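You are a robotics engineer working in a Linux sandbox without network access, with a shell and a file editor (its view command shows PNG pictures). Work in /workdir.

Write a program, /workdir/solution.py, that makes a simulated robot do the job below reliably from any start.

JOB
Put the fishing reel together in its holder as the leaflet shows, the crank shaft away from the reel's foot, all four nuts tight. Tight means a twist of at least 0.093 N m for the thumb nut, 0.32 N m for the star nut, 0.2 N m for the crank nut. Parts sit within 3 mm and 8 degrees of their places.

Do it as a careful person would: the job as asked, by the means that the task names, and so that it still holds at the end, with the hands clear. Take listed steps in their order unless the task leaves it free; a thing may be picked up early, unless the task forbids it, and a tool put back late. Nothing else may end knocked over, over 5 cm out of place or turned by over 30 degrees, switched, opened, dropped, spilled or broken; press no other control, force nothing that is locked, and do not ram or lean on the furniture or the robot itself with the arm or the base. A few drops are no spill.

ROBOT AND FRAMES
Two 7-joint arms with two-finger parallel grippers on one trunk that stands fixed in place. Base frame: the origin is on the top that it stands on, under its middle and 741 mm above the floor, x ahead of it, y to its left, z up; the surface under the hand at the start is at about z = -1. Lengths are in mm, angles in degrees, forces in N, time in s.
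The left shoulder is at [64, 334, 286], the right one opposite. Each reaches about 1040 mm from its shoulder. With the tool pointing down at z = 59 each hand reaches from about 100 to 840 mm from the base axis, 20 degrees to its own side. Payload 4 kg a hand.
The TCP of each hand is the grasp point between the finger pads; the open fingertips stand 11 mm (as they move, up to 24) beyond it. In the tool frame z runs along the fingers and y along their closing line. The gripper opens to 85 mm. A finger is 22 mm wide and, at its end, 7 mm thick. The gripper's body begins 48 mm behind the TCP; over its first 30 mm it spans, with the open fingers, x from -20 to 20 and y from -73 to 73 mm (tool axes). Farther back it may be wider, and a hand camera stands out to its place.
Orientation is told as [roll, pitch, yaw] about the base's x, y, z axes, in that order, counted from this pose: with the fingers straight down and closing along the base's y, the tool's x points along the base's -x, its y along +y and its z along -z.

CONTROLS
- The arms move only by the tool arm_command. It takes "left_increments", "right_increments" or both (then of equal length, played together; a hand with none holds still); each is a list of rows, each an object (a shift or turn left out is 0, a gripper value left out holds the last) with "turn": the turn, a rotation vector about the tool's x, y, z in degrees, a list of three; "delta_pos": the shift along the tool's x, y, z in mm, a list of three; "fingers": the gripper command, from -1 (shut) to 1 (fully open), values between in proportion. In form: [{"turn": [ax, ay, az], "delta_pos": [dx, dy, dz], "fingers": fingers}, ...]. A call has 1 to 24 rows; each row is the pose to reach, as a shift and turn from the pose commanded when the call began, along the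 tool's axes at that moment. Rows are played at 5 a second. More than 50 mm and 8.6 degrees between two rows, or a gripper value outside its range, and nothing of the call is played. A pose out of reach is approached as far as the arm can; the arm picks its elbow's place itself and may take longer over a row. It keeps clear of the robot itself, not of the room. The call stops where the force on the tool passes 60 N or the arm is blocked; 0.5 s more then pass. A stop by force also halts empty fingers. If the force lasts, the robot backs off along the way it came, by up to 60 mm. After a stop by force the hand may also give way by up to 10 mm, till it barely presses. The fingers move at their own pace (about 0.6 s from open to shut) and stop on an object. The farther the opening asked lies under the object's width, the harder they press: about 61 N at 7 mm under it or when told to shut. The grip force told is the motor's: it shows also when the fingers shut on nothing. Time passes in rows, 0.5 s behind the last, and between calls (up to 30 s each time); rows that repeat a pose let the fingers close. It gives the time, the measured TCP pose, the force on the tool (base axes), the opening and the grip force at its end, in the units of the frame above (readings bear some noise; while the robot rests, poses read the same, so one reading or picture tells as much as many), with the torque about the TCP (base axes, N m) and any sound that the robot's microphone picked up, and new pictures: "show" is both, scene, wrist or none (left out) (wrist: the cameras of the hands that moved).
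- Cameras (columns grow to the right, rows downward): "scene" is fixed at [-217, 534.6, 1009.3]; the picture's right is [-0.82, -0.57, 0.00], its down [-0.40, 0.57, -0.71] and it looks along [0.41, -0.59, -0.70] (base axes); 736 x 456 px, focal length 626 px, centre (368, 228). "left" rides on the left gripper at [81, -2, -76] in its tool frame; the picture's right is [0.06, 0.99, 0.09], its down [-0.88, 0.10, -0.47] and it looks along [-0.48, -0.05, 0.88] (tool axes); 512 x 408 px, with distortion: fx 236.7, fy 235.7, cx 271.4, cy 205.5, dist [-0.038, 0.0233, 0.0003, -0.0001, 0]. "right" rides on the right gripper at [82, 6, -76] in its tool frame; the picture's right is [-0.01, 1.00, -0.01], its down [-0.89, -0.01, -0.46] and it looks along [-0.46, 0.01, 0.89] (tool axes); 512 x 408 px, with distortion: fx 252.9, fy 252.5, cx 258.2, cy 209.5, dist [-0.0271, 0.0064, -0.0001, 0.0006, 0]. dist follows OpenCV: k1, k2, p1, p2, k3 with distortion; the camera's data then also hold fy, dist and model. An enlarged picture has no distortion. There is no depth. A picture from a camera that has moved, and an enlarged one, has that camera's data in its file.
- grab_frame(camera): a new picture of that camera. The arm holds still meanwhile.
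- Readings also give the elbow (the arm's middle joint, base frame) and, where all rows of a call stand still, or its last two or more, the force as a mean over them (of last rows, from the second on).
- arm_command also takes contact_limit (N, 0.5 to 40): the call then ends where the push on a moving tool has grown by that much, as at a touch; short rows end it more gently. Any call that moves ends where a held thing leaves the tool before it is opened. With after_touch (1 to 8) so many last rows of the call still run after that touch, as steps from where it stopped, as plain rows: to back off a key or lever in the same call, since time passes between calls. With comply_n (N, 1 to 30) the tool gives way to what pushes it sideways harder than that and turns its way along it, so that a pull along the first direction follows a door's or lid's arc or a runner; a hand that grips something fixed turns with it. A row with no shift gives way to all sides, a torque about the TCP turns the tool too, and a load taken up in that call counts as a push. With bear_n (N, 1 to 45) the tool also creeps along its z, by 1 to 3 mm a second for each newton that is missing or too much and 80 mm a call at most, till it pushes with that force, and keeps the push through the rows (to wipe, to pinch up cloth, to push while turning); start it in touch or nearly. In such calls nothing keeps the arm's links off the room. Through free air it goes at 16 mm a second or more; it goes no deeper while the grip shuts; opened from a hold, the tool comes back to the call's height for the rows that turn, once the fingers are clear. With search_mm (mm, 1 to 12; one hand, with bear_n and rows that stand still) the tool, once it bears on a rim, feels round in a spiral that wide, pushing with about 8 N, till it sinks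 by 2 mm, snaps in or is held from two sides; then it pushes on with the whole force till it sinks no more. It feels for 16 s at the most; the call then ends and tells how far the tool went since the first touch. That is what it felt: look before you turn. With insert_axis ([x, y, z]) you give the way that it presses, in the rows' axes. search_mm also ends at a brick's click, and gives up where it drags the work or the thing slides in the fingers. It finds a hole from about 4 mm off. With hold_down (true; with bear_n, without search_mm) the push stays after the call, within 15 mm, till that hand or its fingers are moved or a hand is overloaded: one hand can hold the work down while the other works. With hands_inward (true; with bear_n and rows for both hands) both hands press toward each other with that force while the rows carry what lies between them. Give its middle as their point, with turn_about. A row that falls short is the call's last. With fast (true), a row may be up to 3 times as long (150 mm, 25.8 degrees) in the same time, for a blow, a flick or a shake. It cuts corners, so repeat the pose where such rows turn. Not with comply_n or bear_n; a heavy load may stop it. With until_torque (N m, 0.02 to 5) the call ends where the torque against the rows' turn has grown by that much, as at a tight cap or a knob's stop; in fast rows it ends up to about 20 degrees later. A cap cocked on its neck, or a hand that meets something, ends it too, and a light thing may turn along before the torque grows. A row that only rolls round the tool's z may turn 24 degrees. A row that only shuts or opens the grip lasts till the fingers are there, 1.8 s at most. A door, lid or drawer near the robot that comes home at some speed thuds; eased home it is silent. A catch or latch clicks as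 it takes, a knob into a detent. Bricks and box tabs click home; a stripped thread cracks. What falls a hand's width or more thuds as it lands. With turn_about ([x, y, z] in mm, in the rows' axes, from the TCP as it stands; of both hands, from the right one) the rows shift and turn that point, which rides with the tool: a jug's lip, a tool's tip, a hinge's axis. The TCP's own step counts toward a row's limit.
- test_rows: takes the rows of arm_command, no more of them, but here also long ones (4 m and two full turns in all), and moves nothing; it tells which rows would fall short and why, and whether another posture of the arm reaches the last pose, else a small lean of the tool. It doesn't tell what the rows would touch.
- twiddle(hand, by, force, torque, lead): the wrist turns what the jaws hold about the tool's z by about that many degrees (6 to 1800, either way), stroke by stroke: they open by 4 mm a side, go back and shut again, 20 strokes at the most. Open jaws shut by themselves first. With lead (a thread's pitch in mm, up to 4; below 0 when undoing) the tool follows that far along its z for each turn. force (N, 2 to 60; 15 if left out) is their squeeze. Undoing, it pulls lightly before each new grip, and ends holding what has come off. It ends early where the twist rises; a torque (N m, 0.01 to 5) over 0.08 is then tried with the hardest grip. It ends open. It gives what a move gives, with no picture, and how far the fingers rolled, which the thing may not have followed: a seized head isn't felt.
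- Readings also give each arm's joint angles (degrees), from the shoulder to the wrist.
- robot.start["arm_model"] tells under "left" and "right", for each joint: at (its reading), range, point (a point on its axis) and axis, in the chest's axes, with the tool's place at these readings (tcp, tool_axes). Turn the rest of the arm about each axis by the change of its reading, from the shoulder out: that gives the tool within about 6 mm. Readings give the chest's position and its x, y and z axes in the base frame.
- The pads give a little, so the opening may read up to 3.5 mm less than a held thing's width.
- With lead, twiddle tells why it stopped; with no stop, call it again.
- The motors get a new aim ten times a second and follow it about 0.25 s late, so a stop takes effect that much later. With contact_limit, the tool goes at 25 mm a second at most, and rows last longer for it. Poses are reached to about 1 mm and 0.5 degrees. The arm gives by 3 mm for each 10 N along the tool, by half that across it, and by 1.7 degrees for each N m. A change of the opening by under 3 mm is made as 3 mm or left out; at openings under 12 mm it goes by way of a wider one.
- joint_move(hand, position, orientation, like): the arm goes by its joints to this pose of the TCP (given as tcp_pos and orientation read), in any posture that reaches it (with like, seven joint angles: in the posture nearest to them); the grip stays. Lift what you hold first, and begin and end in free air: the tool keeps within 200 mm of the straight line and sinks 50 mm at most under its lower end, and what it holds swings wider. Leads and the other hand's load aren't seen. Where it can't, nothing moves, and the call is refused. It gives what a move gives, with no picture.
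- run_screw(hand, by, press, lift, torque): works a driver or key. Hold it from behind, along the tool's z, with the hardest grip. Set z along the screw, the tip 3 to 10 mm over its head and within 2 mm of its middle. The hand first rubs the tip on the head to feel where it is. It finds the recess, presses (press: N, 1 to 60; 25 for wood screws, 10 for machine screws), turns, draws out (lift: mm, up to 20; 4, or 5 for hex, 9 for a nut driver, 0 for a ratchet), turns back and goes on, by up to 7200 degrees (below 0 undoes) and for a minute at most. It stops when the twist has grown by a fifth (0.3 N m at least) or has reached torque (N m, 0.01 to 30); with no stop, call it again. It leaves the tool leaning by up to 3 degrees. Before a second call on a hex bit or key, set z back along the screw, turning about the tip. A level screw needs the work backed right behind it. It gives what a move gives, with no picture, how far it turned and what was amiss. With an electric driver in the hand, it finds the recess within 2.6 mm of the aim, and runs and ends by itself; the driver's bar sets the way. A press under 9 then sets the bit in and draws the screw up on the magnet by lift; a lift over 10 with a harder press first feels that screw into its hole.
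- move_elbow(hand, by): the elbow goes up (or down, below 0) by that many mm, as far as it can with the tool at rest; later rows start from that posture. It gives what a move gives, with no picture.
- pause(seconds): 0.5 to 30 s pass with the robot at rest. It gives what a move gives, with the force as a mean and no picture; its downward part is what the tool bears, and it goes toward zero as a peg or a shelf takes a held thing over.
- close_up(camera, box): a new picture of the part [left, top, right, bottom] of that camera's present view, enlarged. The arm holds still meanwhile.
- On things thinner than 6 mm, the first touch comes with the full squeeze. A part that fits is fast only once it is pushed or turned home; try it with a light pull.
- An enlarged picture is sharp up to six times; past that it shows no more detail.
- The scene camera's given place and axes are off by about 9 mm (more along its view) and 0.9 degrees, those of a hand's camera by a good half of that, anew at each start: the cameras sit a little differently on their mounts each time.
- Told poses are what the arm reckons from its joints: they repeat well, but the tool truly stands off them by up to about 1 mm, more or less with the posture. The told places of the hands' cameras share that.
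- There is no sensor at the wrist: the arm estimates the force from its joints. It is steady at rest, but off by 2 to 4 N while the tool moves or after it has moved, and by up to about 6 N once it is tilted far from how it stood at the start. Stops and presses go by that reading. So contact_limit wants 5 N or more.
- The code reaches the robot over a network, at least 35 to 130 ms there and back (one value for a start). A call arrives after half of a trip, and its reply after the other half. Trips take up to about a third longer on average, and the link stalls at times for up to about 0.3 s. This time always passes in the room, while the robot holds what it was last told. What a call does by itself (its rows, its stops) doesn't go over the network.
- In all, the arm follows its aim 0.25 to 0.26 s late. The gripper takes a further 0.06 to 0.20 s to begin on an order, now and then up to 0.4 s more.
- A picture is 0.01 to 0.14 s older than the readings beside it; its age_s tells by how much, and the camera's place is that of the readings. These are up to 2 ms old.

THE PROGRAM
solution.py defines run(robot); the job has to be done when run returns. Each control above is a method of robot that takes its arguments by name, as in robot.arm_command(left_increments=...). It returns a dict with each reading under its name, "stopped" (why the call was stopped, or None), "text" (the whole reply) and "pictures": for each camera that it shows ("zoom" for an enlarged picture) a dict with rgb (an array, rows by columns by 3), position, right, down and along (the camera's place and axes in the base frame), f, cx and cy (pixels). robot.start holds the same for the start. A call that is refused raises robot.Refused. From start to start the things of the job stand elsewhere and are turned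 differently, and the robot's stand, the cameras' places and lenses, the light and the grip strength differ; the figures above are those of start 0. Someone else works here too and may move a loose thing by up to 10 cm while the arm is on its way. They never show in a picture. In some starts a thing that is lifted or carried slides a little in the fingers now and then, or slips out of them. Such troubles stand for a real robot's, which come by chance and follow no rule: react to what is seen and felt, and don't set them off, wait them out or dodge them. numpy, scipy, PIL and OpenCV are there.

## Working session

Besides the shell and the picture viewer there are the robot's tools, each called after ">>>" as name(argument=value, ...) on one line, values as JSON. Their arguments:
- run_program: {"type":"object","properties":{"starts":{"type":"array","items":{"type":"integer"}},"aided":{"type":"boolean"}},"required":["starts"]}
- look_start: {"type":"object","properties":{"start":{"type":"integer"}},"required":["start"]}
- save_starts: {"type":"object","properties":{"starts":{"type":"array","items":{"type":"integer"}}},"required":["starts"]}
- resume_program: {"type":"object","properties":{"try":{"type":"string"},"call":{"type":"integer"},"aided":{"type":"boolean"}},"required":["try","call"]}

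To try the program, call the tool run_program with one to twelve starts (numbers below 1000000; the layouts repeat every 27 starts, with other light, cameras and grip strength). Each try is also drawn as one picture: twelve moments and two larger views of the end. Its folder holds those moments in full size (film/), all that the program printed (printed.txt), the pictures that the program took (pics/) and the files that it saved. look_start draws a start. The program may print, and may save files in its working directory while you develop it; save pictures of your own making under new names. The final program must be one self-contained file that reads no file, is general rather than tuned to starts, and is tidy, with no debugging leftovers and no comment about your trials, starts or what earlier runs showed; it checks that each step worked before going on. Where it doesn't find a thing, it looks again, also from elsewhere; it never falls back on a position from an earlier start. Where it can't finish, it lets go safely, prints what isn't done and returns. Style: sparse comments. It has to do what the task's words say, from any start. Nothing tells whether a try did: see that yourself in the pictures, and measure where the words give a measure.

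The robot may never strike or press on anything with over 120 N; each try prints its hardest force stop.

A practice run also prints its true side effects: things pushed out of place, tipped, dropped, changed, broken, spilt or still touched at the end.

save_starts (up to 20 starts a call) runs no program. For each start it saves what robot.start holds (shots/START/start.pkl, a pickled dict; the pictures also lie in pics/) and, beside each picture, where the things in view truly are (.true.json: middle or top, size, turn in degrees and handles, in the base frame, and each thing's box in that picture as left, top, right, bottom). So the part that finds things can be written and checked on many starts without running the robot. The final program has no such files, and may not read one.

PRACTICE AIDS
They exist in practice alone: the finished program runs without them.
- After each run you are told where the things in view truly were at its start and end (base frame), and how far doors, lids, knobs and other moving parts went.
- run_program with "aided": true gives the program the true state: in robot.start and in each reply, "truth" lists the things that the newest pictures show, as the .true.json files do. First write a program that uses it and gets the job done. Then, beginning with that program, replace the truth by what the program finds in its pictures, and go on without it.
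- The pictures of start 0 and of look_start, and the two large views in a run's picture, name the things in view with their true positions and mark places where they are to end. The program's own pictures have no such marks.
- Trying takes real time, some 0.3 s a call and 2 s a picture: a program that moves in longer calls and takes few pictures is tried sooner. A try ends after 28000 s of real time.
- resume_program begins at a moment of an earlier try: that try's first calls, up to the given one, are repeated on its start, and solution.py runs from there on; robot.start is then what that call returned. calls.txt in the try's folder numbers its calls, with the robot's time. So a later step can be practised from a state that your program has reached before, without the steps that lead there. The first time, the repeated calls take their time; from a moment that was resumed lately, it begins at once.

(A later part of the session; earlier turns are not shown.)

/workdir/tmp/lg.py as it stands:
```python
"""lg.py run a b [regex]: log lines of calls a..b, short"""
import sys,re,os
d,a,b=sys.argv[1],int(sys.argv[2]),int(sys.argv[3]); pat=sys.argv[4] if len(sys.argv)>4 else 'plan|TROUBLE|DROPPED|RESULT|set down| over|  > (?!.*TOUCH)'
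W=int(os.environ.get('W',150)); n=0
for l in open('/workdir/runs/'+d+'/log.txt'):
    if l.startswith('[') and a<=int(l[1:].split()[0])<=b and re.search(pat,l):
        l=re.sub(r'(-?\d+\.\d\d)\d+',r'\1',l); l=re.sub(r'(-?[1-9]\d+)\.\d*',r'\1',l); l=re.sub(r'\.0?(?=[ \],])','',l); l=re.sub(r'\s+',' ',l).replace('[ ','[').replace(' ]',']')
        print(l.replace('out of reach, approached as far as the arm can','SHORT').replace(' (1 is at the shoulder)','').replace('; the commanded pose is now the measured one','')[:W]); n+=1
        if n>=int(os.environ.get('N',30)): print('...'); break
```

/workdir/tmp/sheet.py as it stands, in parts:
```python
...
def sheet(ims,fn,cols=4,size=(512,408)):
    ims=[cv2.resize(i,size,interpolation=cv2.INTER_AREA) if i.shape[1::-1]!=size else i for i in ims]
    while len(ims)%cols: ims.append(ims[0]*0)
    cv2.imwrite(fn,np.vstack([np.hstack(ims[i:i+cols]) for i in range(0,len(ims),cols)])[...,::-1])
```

View /workdir/runs/051_start222/film.png

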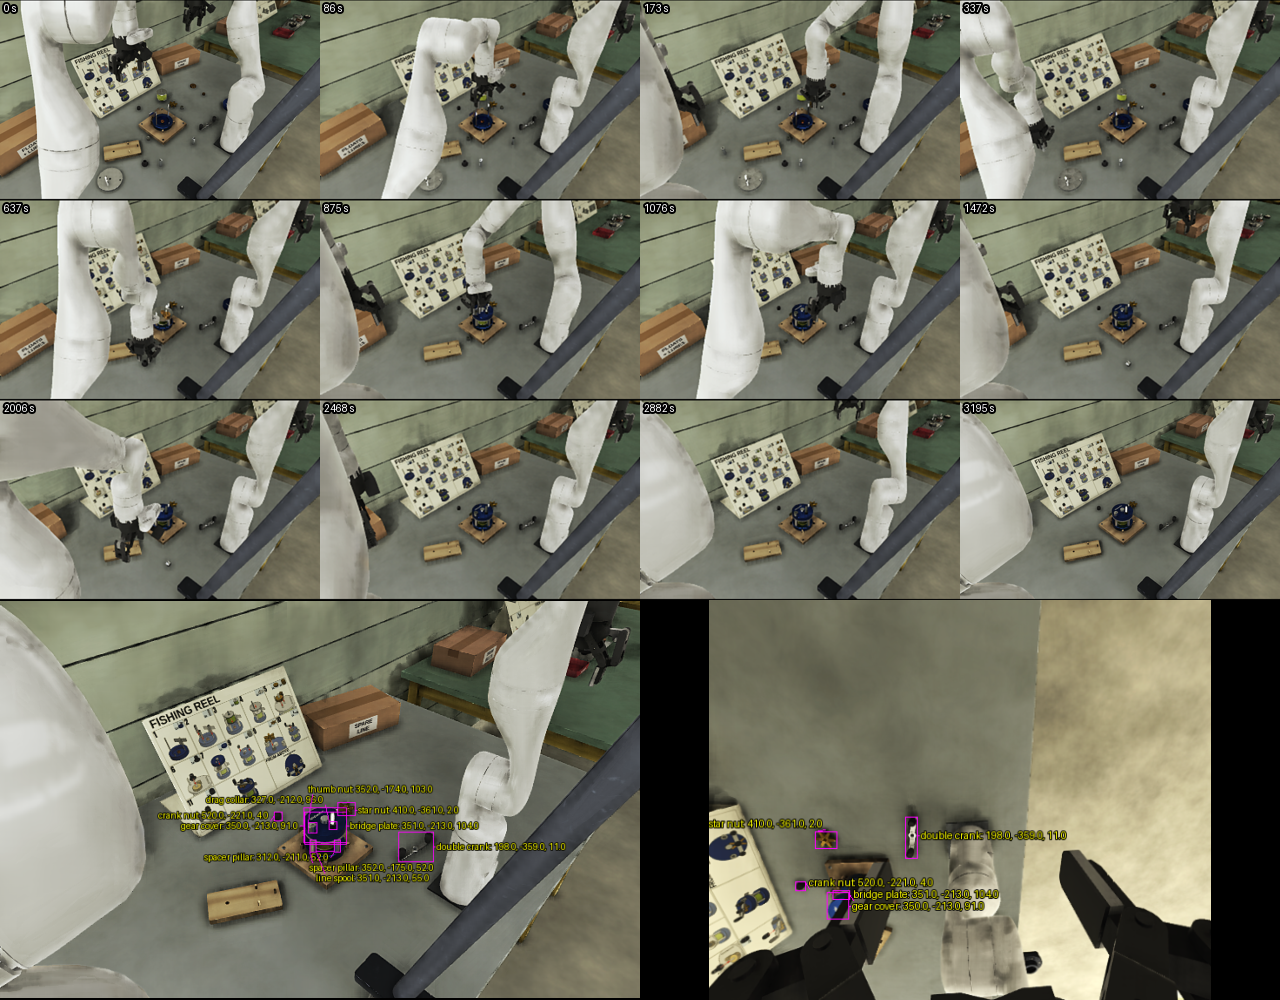

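```bash
cd /workdir/tmp && W=150 N=70 python3 lg.py 051_start222 750 3300 'plan|TROUBLE|studied|set down|hover|over '; ls ../runs/051_start222/snaps | awk -F_ '$1>830' | tr '\n' ' ' | cut -c1-2500; grep -n '#LOG' ../src/g_finding.py | cut -c1-220
```

```text
[752 1000] plan right thumb nut [341 -113 2.45] slant 0.02 spin 270 tilt -11 later 0 open 32 cost 8.83 relay 
[758 1016] hover 0.5 [0.16 1 0.09 0.19 -0.07 -0] 
[761 1020] over 0.57 [-0.17 0.2 0.25 0.47 0 0.04] z 0.22 
[769 1028] TROUBLE the right arm was held up on its way 
[839 1091] studied thumb nut 90 0.33 -> 89 0.36 [337 -93 4.73] 
[868 1102] plan left thumb nut [337 -93 4.73] slant 90 spin -89 tilt 90 later -90 open 32 cost 26 relay 
[876 1131] hover 0.44 [0.26 0.46 1.5 -0.19 0.08 -0.04] 
[878 1135] over 0.47 [-0.12 -0.68 -1.99 0.21 -0.08 0.37] z 8.67 
[892 1155] set down [0.47 0.26 -0.07 -0.08 0.19 0.1] [183 -71 4.49] -90 
[955 1210] studied thumb nut 90 0.36 -> 89 0.26 [190 -72 4.13] 
[1116 1351] studied thumb nut 92 0.56 -> 0 0 [399 -236 18] 
[1171 1398] studied thumb nut 76 0.43 -> 0.1 0.09 [421 -285 18] 
[1328 1550] studied thumb nut 89 0.41 -> 90 0.1 [598 -713 4.88] 
[1455 1662] studied thumb nut 90 0.48 -> 89 0.19 [189 -73 3.45] 
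[1455 1662] TROUBLE no thumb nut was found 
[1585 1774] studied thumb nut 90 0.49 -> 89 0.18 [189 -72 3.42] 
[1736 1910] studied thumb nut 89 0.33 -> 90 0.17 [597 -717 12] 
[1736 1910] TROUBLE no thumb nut was found 
[1865 2017] studied thumb nut 90 0.46 -> 90 0.4 [190 -72 4.08] 
[1865 2017] plan left thumb nut [190 -72 4.08] slant 90 spin 261 tilt -45 later 0 open 32 cost 10 relay 
[1873 2034] hover 0.42 [0.01 -0.16 0.82 0 0.01 0.6] 
[1875 2038] over 0.34 [-0.04 -0.04 -0.35 -0 -0.24 0.11] z 9 
[1884 2050] TROUBLE the left arm was held up on its way 
[2113 2238] studied thumb nut 89 0.34 -> 89 0.19 [596 -717 13] 
[2188 2302] studied thumb nut 89 0.44 -> 89 0.08 [599 -713 3.84] 
[2332 2429] studied thumb nut 124 0.33 -> 62 0.15 [25 -285 10] 
[2483 2550] studied thumb nut 76 0.41 -> 90 0.06 [421 -281 20] 
[2483 2550] TROUBLE no thumb nut was found 
[2629 2675] studied thumb nut 90 0.3 -> 0.01 0.04 [597 -715 2.65] 
[2768 2776] TROUBLE no thumb nut was found 
[2913 2905] studied thumb nut 89 0.33 -> 0.11 0.04 [596 -715 3.34] 
[3051 3005] TROUBLE no thumb nut was found 
[3196 3132] studied thumb nut 89 0.36 -> 89 0.19 [597 -717 12] 
[3252 3181] studied thumb nut 76 0.44 -> 89 0.07 [419 -287 19] 
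[3252 3181] TROUBLE no thumb nut was found 
0839_study0thumb_nut.jpg 0839_study1thumb_nut.jpg 0839_study2thumb_nut.jpg 0876_hoverthumb_nut.jpg 0878_overthumb_nut.jpg 0883_gripthumb_nut.jpg 0955_study0thumb_nut.jpg 0955_study1thumb_nut.jpg 0955_study2thumb_nut.jpg 1116_study0thumb_nut.jpg 1116_study1thumb_nut.jpg 1116_study2thumb_nut.jpg 1171_study0thumb_nut.jpg 1171_study1thumb_nut.jpg 1171_study2thumb_nut.jpg 1328_study0thumb_nut.jpg 1328_study1thumb_nut.jpg 1328_study2thumb_nut.jpg 1455_study0thumb_nut.jpg 1455_study1thumb_nut.jpg 1455_study2thumb_nut.jpg 1585_study0thumb_nut.jpg 1585_study1thumb_nut.jpg 1585_study2thumb_nut.jpg 1736_study0thumb_nut.jpg 1736_study1thumb_nut.jpg 1736_study2thumb_nut.jpg 1865_study0thumb_nut.jpg 1865_study1thumb_nut.jpg 1865_study2thumb_nut.jpg 1873_hoverthumb_nut.jpg 1875_overthumb_nut.jpg 1880_gripthumb_nut.jpg 2113_study0thumb_nut.jpg 2113_study1thumb_nut.jpg 2113_study2thumb_nut.jpg 2188_study0thumb_nut.jpg 2188_study1thumb_nut.jpg 2188_study2thumb_nut.jpg 2332_study0thumb_nut.jpg 2332_study1thumb_nut.jpg 2332_study2thumb_nut.jpg 2483_study0thumb_nut.jpg 2483_study1thumb_nut.jpg 2483_study2thumb_nut.jpg 2629_study0thumb_nut.jpg 2629_study1thumb_nut.jpg 2629_study2thumb_nut.jpg 2913_study0thumb_nut.jpg 2913_study1thumb_nut.jpg 2913_study2thumb_nut.jpg 3196_study0thumb_nut.jpg 3196_study1thumb_nut.jpg 3196_study2thumb_nut.jpg 3252_study0thumb_nut.jpg 3252_study1thumb_nut.jpg 3252_study2thumb_nut.jpg 
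88:        if thing.score > LIKELY: log('    twin', kind.name, slant(thing.T), thing.score, evidence(views, turned) / evidence(views, thing), truly(kind, thing.T))  #LOG
157:                log('  frame?', arm.name, spot, score, _)  #LOG
183:        log('  leaflet', _, six(T))  #LOG
220:        log('  calibrated', arm.name, x, quality)  #LOG
243:            log('  touch', arm.name, error, arm.width, arm.force)  #LOG
316:        log('   poses', *[np.array([slant(t.T), t.score, evidence(views, t)]) for t in things])  #LOG
338:        log('  studied', kind.name, slant(thing.T), thing.score, '->', slant(seen.T), seen.score, seen.middle, truly(kind, seen.T)); [snap('study%d' % i + kind.name, v, [(seen.shape, seen.T)]) for i, v in enumerate(v
364:                    if thing.score > LIKELY: log('    suspect', kind.name, rest, _, thing.score, thing.middle)  #LOG
387:            log('  stand', arm.name, arm.coordinates(T), shown.sum(), [k.name for k, r in sought if not r and self.missing(k) > 0])  #LOG
426:        log('surveyed', six(self.frame), *[(t.kind.name, round(t.score, 2), t.middle.round().tolist()) for t in self.loose])  #LOG
```

```bash
cd /workdir && cat src/d_vision.py; cat tmp/sheet.py
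```

```text
from c_parts import *  #DEV


# ---------------------------------------------------------------- pictures

def camera_pose(picture):
    T = np.eye(4)
    T[:3] = np.c_[picture["right"], picture["down"], picture["along"], picture["position"]]
    T[:3, :3] = Rotation.from_matrix(T[:3, :3]).as_matrix()
    return T


def sample(image, uv):
    uv = np.asarray(uv, np.float32)
    flat = uv.reshape(len(uv), -1, 2)
    out = [cv2.remap(image, flat[i:i + 30000], None, cv2.INTER_LINEAR, borderMode=cv2.BORDER_REPLICATE)
           for i in range(0, len(flat), 30000)]
    return np.concatenate(out).reshape(uv.shape[:-1] + image.shape[2:])


class View:
    """An enlarged picture; screens are the bodies known to stand in it."""

    def __init__(self, picture, correction=np.eye(4), grey=140):
        self.rgb, self.f = picture["rgb"], picture["f"]
        self.centre = np.array([picture["cx"], picture["cy"]])
        self.told = camera_pose(picture)
        self.T = self.told @ correction
        self.grey, self.screens, self.fields = grey, [], {}

    @property
    def eye(self):
        return self.T[:3, 3]

    def pixels(self, local):
        return self.centre + self.f * local[..., :2] / np.maximum(local[..., 2:], 1)

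    def project(self, points):
        return self.pixels(apply(inv(self.T), points))

    def on_level(self, uv, z):
        ray = self.T[:3, :3] @ np.r_[(uv - self.centre) / self.f, 1]
        return self.eye + ray * (z - self.eye[2]) / min(ray[2], -0.01)

    def inside(self, uv, border=3):
        return ((uv > border) & (uv < np.array(self.rgb.shape[1::-1]) - 1 - border)).all(-1)

    def shows(self, points):
        return self.inside(self.project(points)) & in_sight(self.eye, points, self.screens)

    def behind(self, bodies):
        twin = copy(self)
        twin.screens = self.screens + bodies
        return twin

    def scale(self, point):
        """Millimetres to the pixel at that point."""
        return max(apply(inv(self.T), point)[2], 30) / self.f

    @cached_property
    def smooth(self):
        return cv2.GaussianBlur(self.rgb.astype(np.float32), (0, 0), 0.7)

    @cached_property
    def grain(self):
        steps = norm(self.smooth[::3, 2::3] - self.smooth[::3, :-2:3], axis=2) / 2
        return max(float(np.percentile(steps, 40)), 0.5)

    @cached_property
    def colours(self):
        """Masks of the colours, judged against the bench's grey."""
        r, g, b = ((cv2.blur(self.rgb, (3, 3)) + np.float32(5)) / np.float32(self.grey)).transpose(2, 0, 1)
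        blue, brown = (b > 1.35 * r) & (b > 1.15 * g), (r > 1.25 * b) & (r > 1.02 * g)
        return {"blue": blue, "brown": brown, "black": (g < 0.48) & ~blue & ~brown, "grey": (g > 0.44) & ~blue & ~brown}

    def directions(self, shrink):
        """The edges' directions as doubled angles, in the picture made smaller by that factor."""
        if shrink not in self.fields:
            small = cv2.resize(self.rgb.astype(np.float32), None, fx=1 / shrink, fy=1 / shrink,
                               interpolation=cv2.INTER_AREA)
            gx, gy = cv2.Sobel(small, -1, 1, 0) / 8, cv2.Sobel(small, -1, 0, 1) / 8
            xx, yy, xy = (gx * gx).sum(2), (gy * gy).sum(2), (gx * gy).sum(2)
            level = xx + yy + 0.3 * cv2.GaussianBlur(xx + yy, (0, 0), 1.5)
            level += max(8 * float(np.percentile(level, 30)), 12)
            field = np.dstack([(xx - yy) / level, 2 * xy / level])
            field[[0, -1]] = field[:, [0, -1]] = 0
            self.fields[shrink] = field
        return self.fields[shrink]

    def crossings(self, uv, normal, reach):
        """Offsets and strengths of the picture's edges along each normal."""
        t = np.arange(-reach - 2, reach + 3)
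        across = normal[:, ::-1] * [1, -1]
        line = uv[:, None] + t[:, None] * normal[:, None]
        a, b, c = (sample(self.smooth, line + k * across[:, None]) for k in (-1.3, 0, 1.3))
        profile = (a + b + c) / 3
        slope = norm(profile[:, 2:] - profile[:, :-2], axis=2) / 2
        skew = norm(c - a, axis=2)[:, 2:-2] / 2.6
        left, mid, right = slope[:, :-2], slope[:, 1:-1], slope[:, 2:]
        peak = (mid > left) & (mid >= right)
        strength = peak * mid ** 2 / (mid ** 2 + 6 * skew ** 2 + (3 * self.grain) ** 2)
        strength = np.maximum(strength - 0.15, 0) / 0.85
        offset = t[2:-2] + peak * 0.5 * (right - left) / np.maximum(2 * mid - left - right, 1e-6)
        best = np.argsort(-strength, axis=1)[:, :6]
        return np.take_along_axis(offset, best, 1), np.take_along_axis(strength, best, 1)


def visible_edges(view, shape, T, spacing=5):
    """Edge points in the shape's frame, with their pixels and their normals in the picture."""
    points, tangents = shape.edges(apply(inv(T), view.eye), spacing * view.scale(T[:3, 3]))
    seen = view.shows(apply(T, points))
    points, tangents = points[seen], tangents[seen]
    uv = view.project(apply(T, points))
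    along = unit(view.project(apply(T, points + 0.1 * tangents)) - uv)
    return points, uv, along[:, ::-1] * [1, -1]


def shrinking(view, T, step):
    return 2 ** (max(0, round(2 * np.log2(step / 1.6 / view.scale(T[:3, 3])))) / 2)


def agreement(view, shape, T, shifts, step, most=150, screened=True):
    """How well the picture's edges run like the shape's, for T moved by each of shifts (step apart)."""
    shrink = shrinking(view, T, step)
    points, tangents = shape.edges(apply(inv(T), view.eye), 1.5 * step)
    seen = in_sight(view.eye, apply(T, points), view.screens if screened else [])
    if seen.sum() < max(8, 0.2 * len(seen)):
        return np.zeros(len(shifts))
    chosen = np.nonzero(seen)[0][np.unique(np.linspace(0, seen.sum() - 1, most).astype(int))]
    local = inv(view.T) @ T
    points, tangents = apply(local, points[chosen]), tangents[chosen] @ local[:3, :3].T
    a, b = unit(view.pixels(points + 0.1 * tangents) - view.pixels(points)).T
    wanted = np.c_[b * b - a * a, -2 * a * b].astype(np.float32).ravel() / len(a) * min(1, 0.4 + float(seen.mean()))
    lens = np.array([[view.f, 0, view.centre[0] + 0.5 - shrink / 2],
                     [0, view.f, view.centre[1] + 0.5 - shrink / 2], [0, 0, shrink]])
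    own = (lens @ points.T).astype(np.float32)
    moved = (lens @ (shifts @ view.T[:3, :3]).T).astype(np.float32)
    out = []
    for i in range(0, len(shifts), 2000):
        u, v, w = moved[:, i:i + 2000, None] + own[:, None]
        w = np.maximum(w, 1)
        found = cv2.remap(view.directions(shrink), u / w, v / w, cv2.INTER_LINEAR)
        out.append(found.reshape(len(w), -1) @ wanted)
    return np.concatenate(out)


def likeness(view, shape, T):
    """How well the shape's edges show in the picture, from 0 to about 0.7; they must do so in all directions."""
    shrink = shrinking(view, T, 0.55)
    points, uv, normal = visible_edges(view, shape, T, 3 * shrink)
    share = len(points) / max(len(shape.edges(apply(inv(T), view.eye), 3 * shrink * view.scale(T[:3, 3]))[0]), 1)
    if len(points) < 12:
        return 0.
    a, b = normal.T
    met = (sample(view.directions(shrink), (uv + 0.5) / shrink - 0.5) * np.c_[a * a - b * b, 2 * a * b]).sum(1)
    rates = np.linalg.eigvals(np.linalg.solve(normal.T @ normal + np.eye(2), normal.T @ (normal * met[:, None]))).real
    return float(np.sqrt(rates.clip(0).prod())) * min(1, 0.5 + share, 3 * share)


def fit(pairs, placing, spread, reaches=(1.5, 0.6), start=None):
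    """Finds the numbers x for which placing(x), a pose for each (view, shape) pair, best lays the
    shapes on the pictures' edges. Gives x and the share of edges that are met."""
    spread = np.array(spread, float)
    x = np.zeros(len(spread)) if start is None else np.array(start, float)
    prior = np.diag(spread ** -2.)
    for reach in reaches:
        poses = placing(x)
        nudged = [placing(x + 0.01 * e) for e in np.eye(len(x))]
        rows = []
        for i, (view, shape) in enumerate(pairs):
            points, uv, normal = visible_edges(view, shape, poses[i])
            if len(points):
                pixels = int(np.clip(reach / view.scale(poses[i][:3, 3]), 4, 60))
                rates = [((view.project(apply(T[i], points)) - uv) * normal).sum(1) / 0.01 for T in nudged]
                rows.append((np.array(rates).T, *view.crossings(uv, normal, pixels), np.full(len(uv), pixels)))
        if sum(len(r[0]) for r in rows) < 12:
            return x, 0.
        J, offset, strength, pixels = (np.concatenate(c) for c in zip(*rows))
        step = np.zeros(len(x))
        for k in np.linspace(0, 1.2, 16).clip(0, 1):
            sigma = (pixels / 2.5) ** (1 - k)
            miss = offset - (J @ step)[:, None]
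            pull = strength * np.exp(-0.5 * (miss / sigma[:, None]) ** 2)
            total = pull.sum(1)
            weight = 0.3 * total / (total + 0.2) / sigma ** 2
            H = J.T @ (J * weight[:, None]) + prior
            error = (pull * miss).sum(1) / (total + 1e-9)
            step += 1.3 * np.linalg.solve(H, J.T @ (weight * error) - prior @ (x + step))
        x = x + step
    met = (strength * np.exp(-0.5 * (miss / 1.3) ** 2)).max(1)
    return x, float(met.mean())
import numpy as np,cv2
def sheet(ims,fn,cols=4,size=(512,408)):
    ims=[cv2.resize(i,size,interpolation=cv2.INTER_AREA) if i.shape[1::-1]!=size else i for i in ims]
    while len(ims)%cols: ims.append(ims[0]*0)
    cv2.imwrite(fn,np.vstack([np.hstack(ims[i:i+cols]) for i in range(0,len(ims),cols)])[...,::-1])
```

```bash
cd /workdir/tmp && python3 - <<'E'
from sheet import *
import glob
fs=[f for n in ('0839','0955','1455','1865') for f in sorted(glob.glob('../runs/051_start222/snaps/%s_*'%n))]
sheet([cv2.imread(f)[...,::-1] for f in fs],'s.png',3,(420,335))
E
W=150 N=12 python3 lg.py 051_start222 890 1460 'poses|suspect'
```

```text
[909 1169] suspect thumb nut 90 0.38 0.34 [190 -73 4.5] 
[923 1176] suspect thumb nut 90 0.51 0.36 [191 -73 4.4] 
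[940 1188] suspect thumb nut 90 0.42 0.25 [190 -73 4.54] 
[955 1210] poses [0.09 0.17 1.2] [89 0.26 1.72] 
[972 1218] suspect thumb nut 90 0.24 0.42 [188 -70 11] 
[1080 1309] suspect thumb nut 90 0.45 0.35 [597 -714 4.47] 
[1099 1323] suspect thumb nut 90 0.41 0.56 [399 -236 21] 
[1116 1351] poses [0 0 0] [90 0 0] 
[1158 1376] suspect thumb nut 90 0.38 0.43 [418 -285 25] 
[1171 1398] poses [0.1 0.09 0.63] [89 0.03 0.22] 
[1194 1413] suspect thumb nut 90 0.42 0.4 [190 -74 4.58] 
[1235 1448] suspect thumb nut 90 0.41 0.31 [434 50 6.28] 
...
```

View /workdir/tmp/s.png

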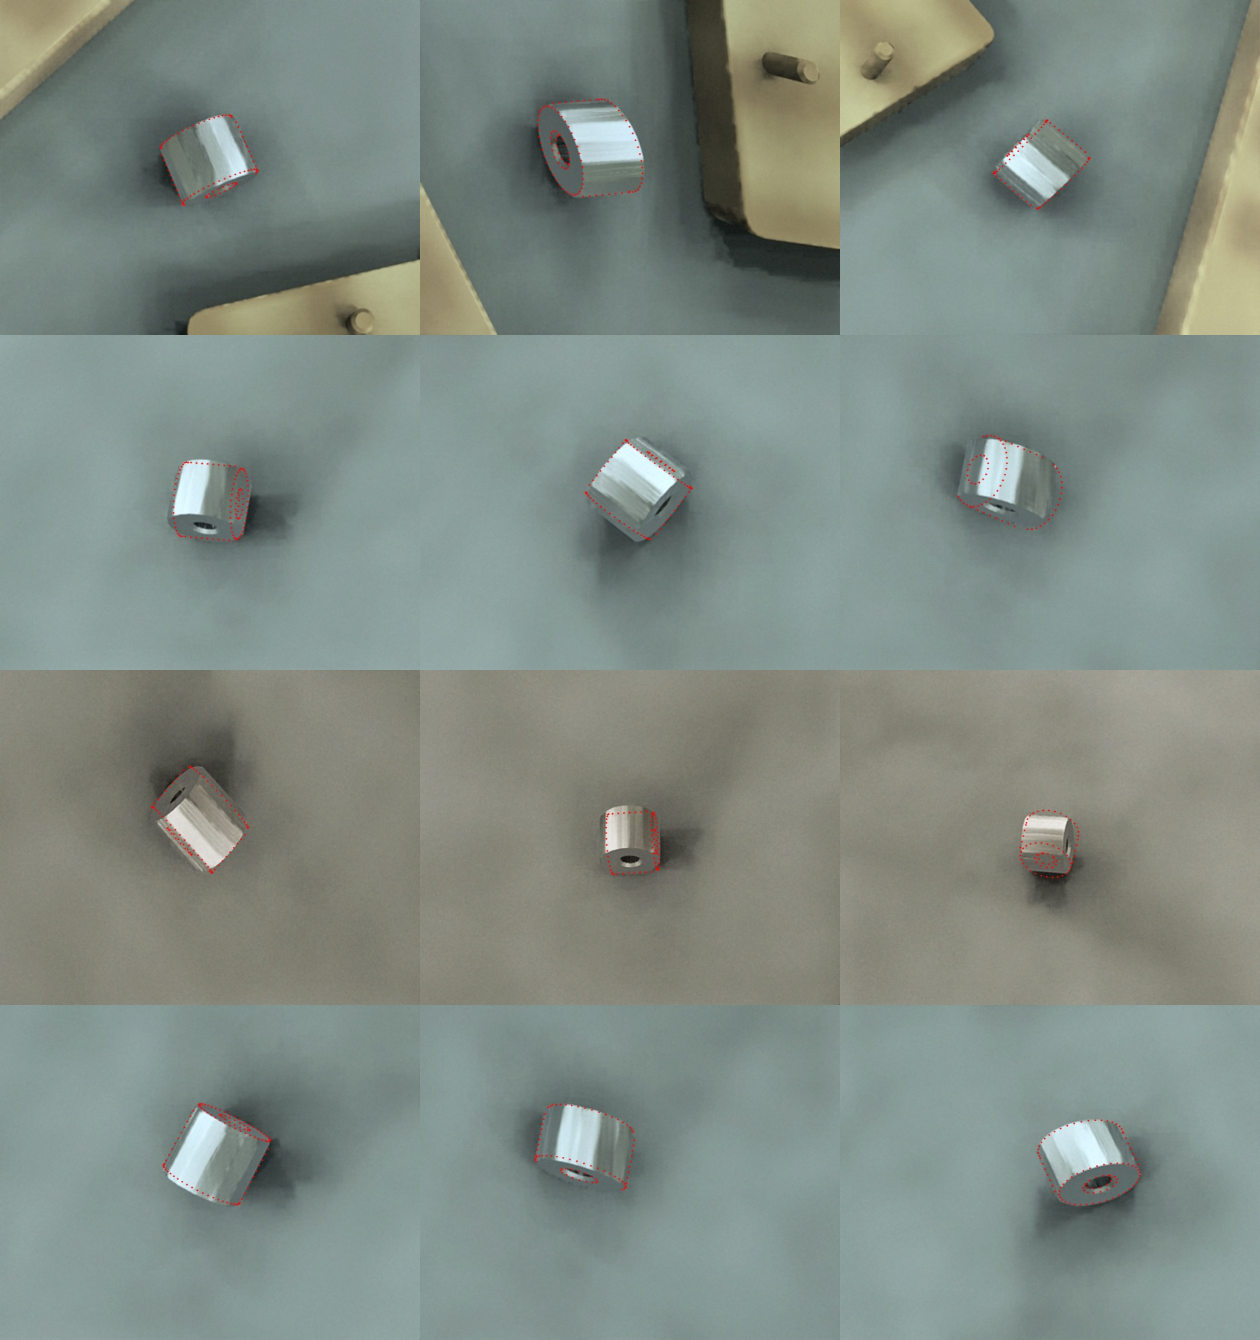

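```bash
cd /workdir; wc -l src/*.py
```

```text
   103 src/a_geometry.py
   194 src/b_shape.py
   190 src/c_parts.py
   191 src/d_vision.py
   250 src/e_arm.py
   145 src/f_bench.py
   446 src/g_finding.py
   308 src/h_grasps.py
   185 src/i_handling.py
   286 src/j_assembly.py
  2298 total
```

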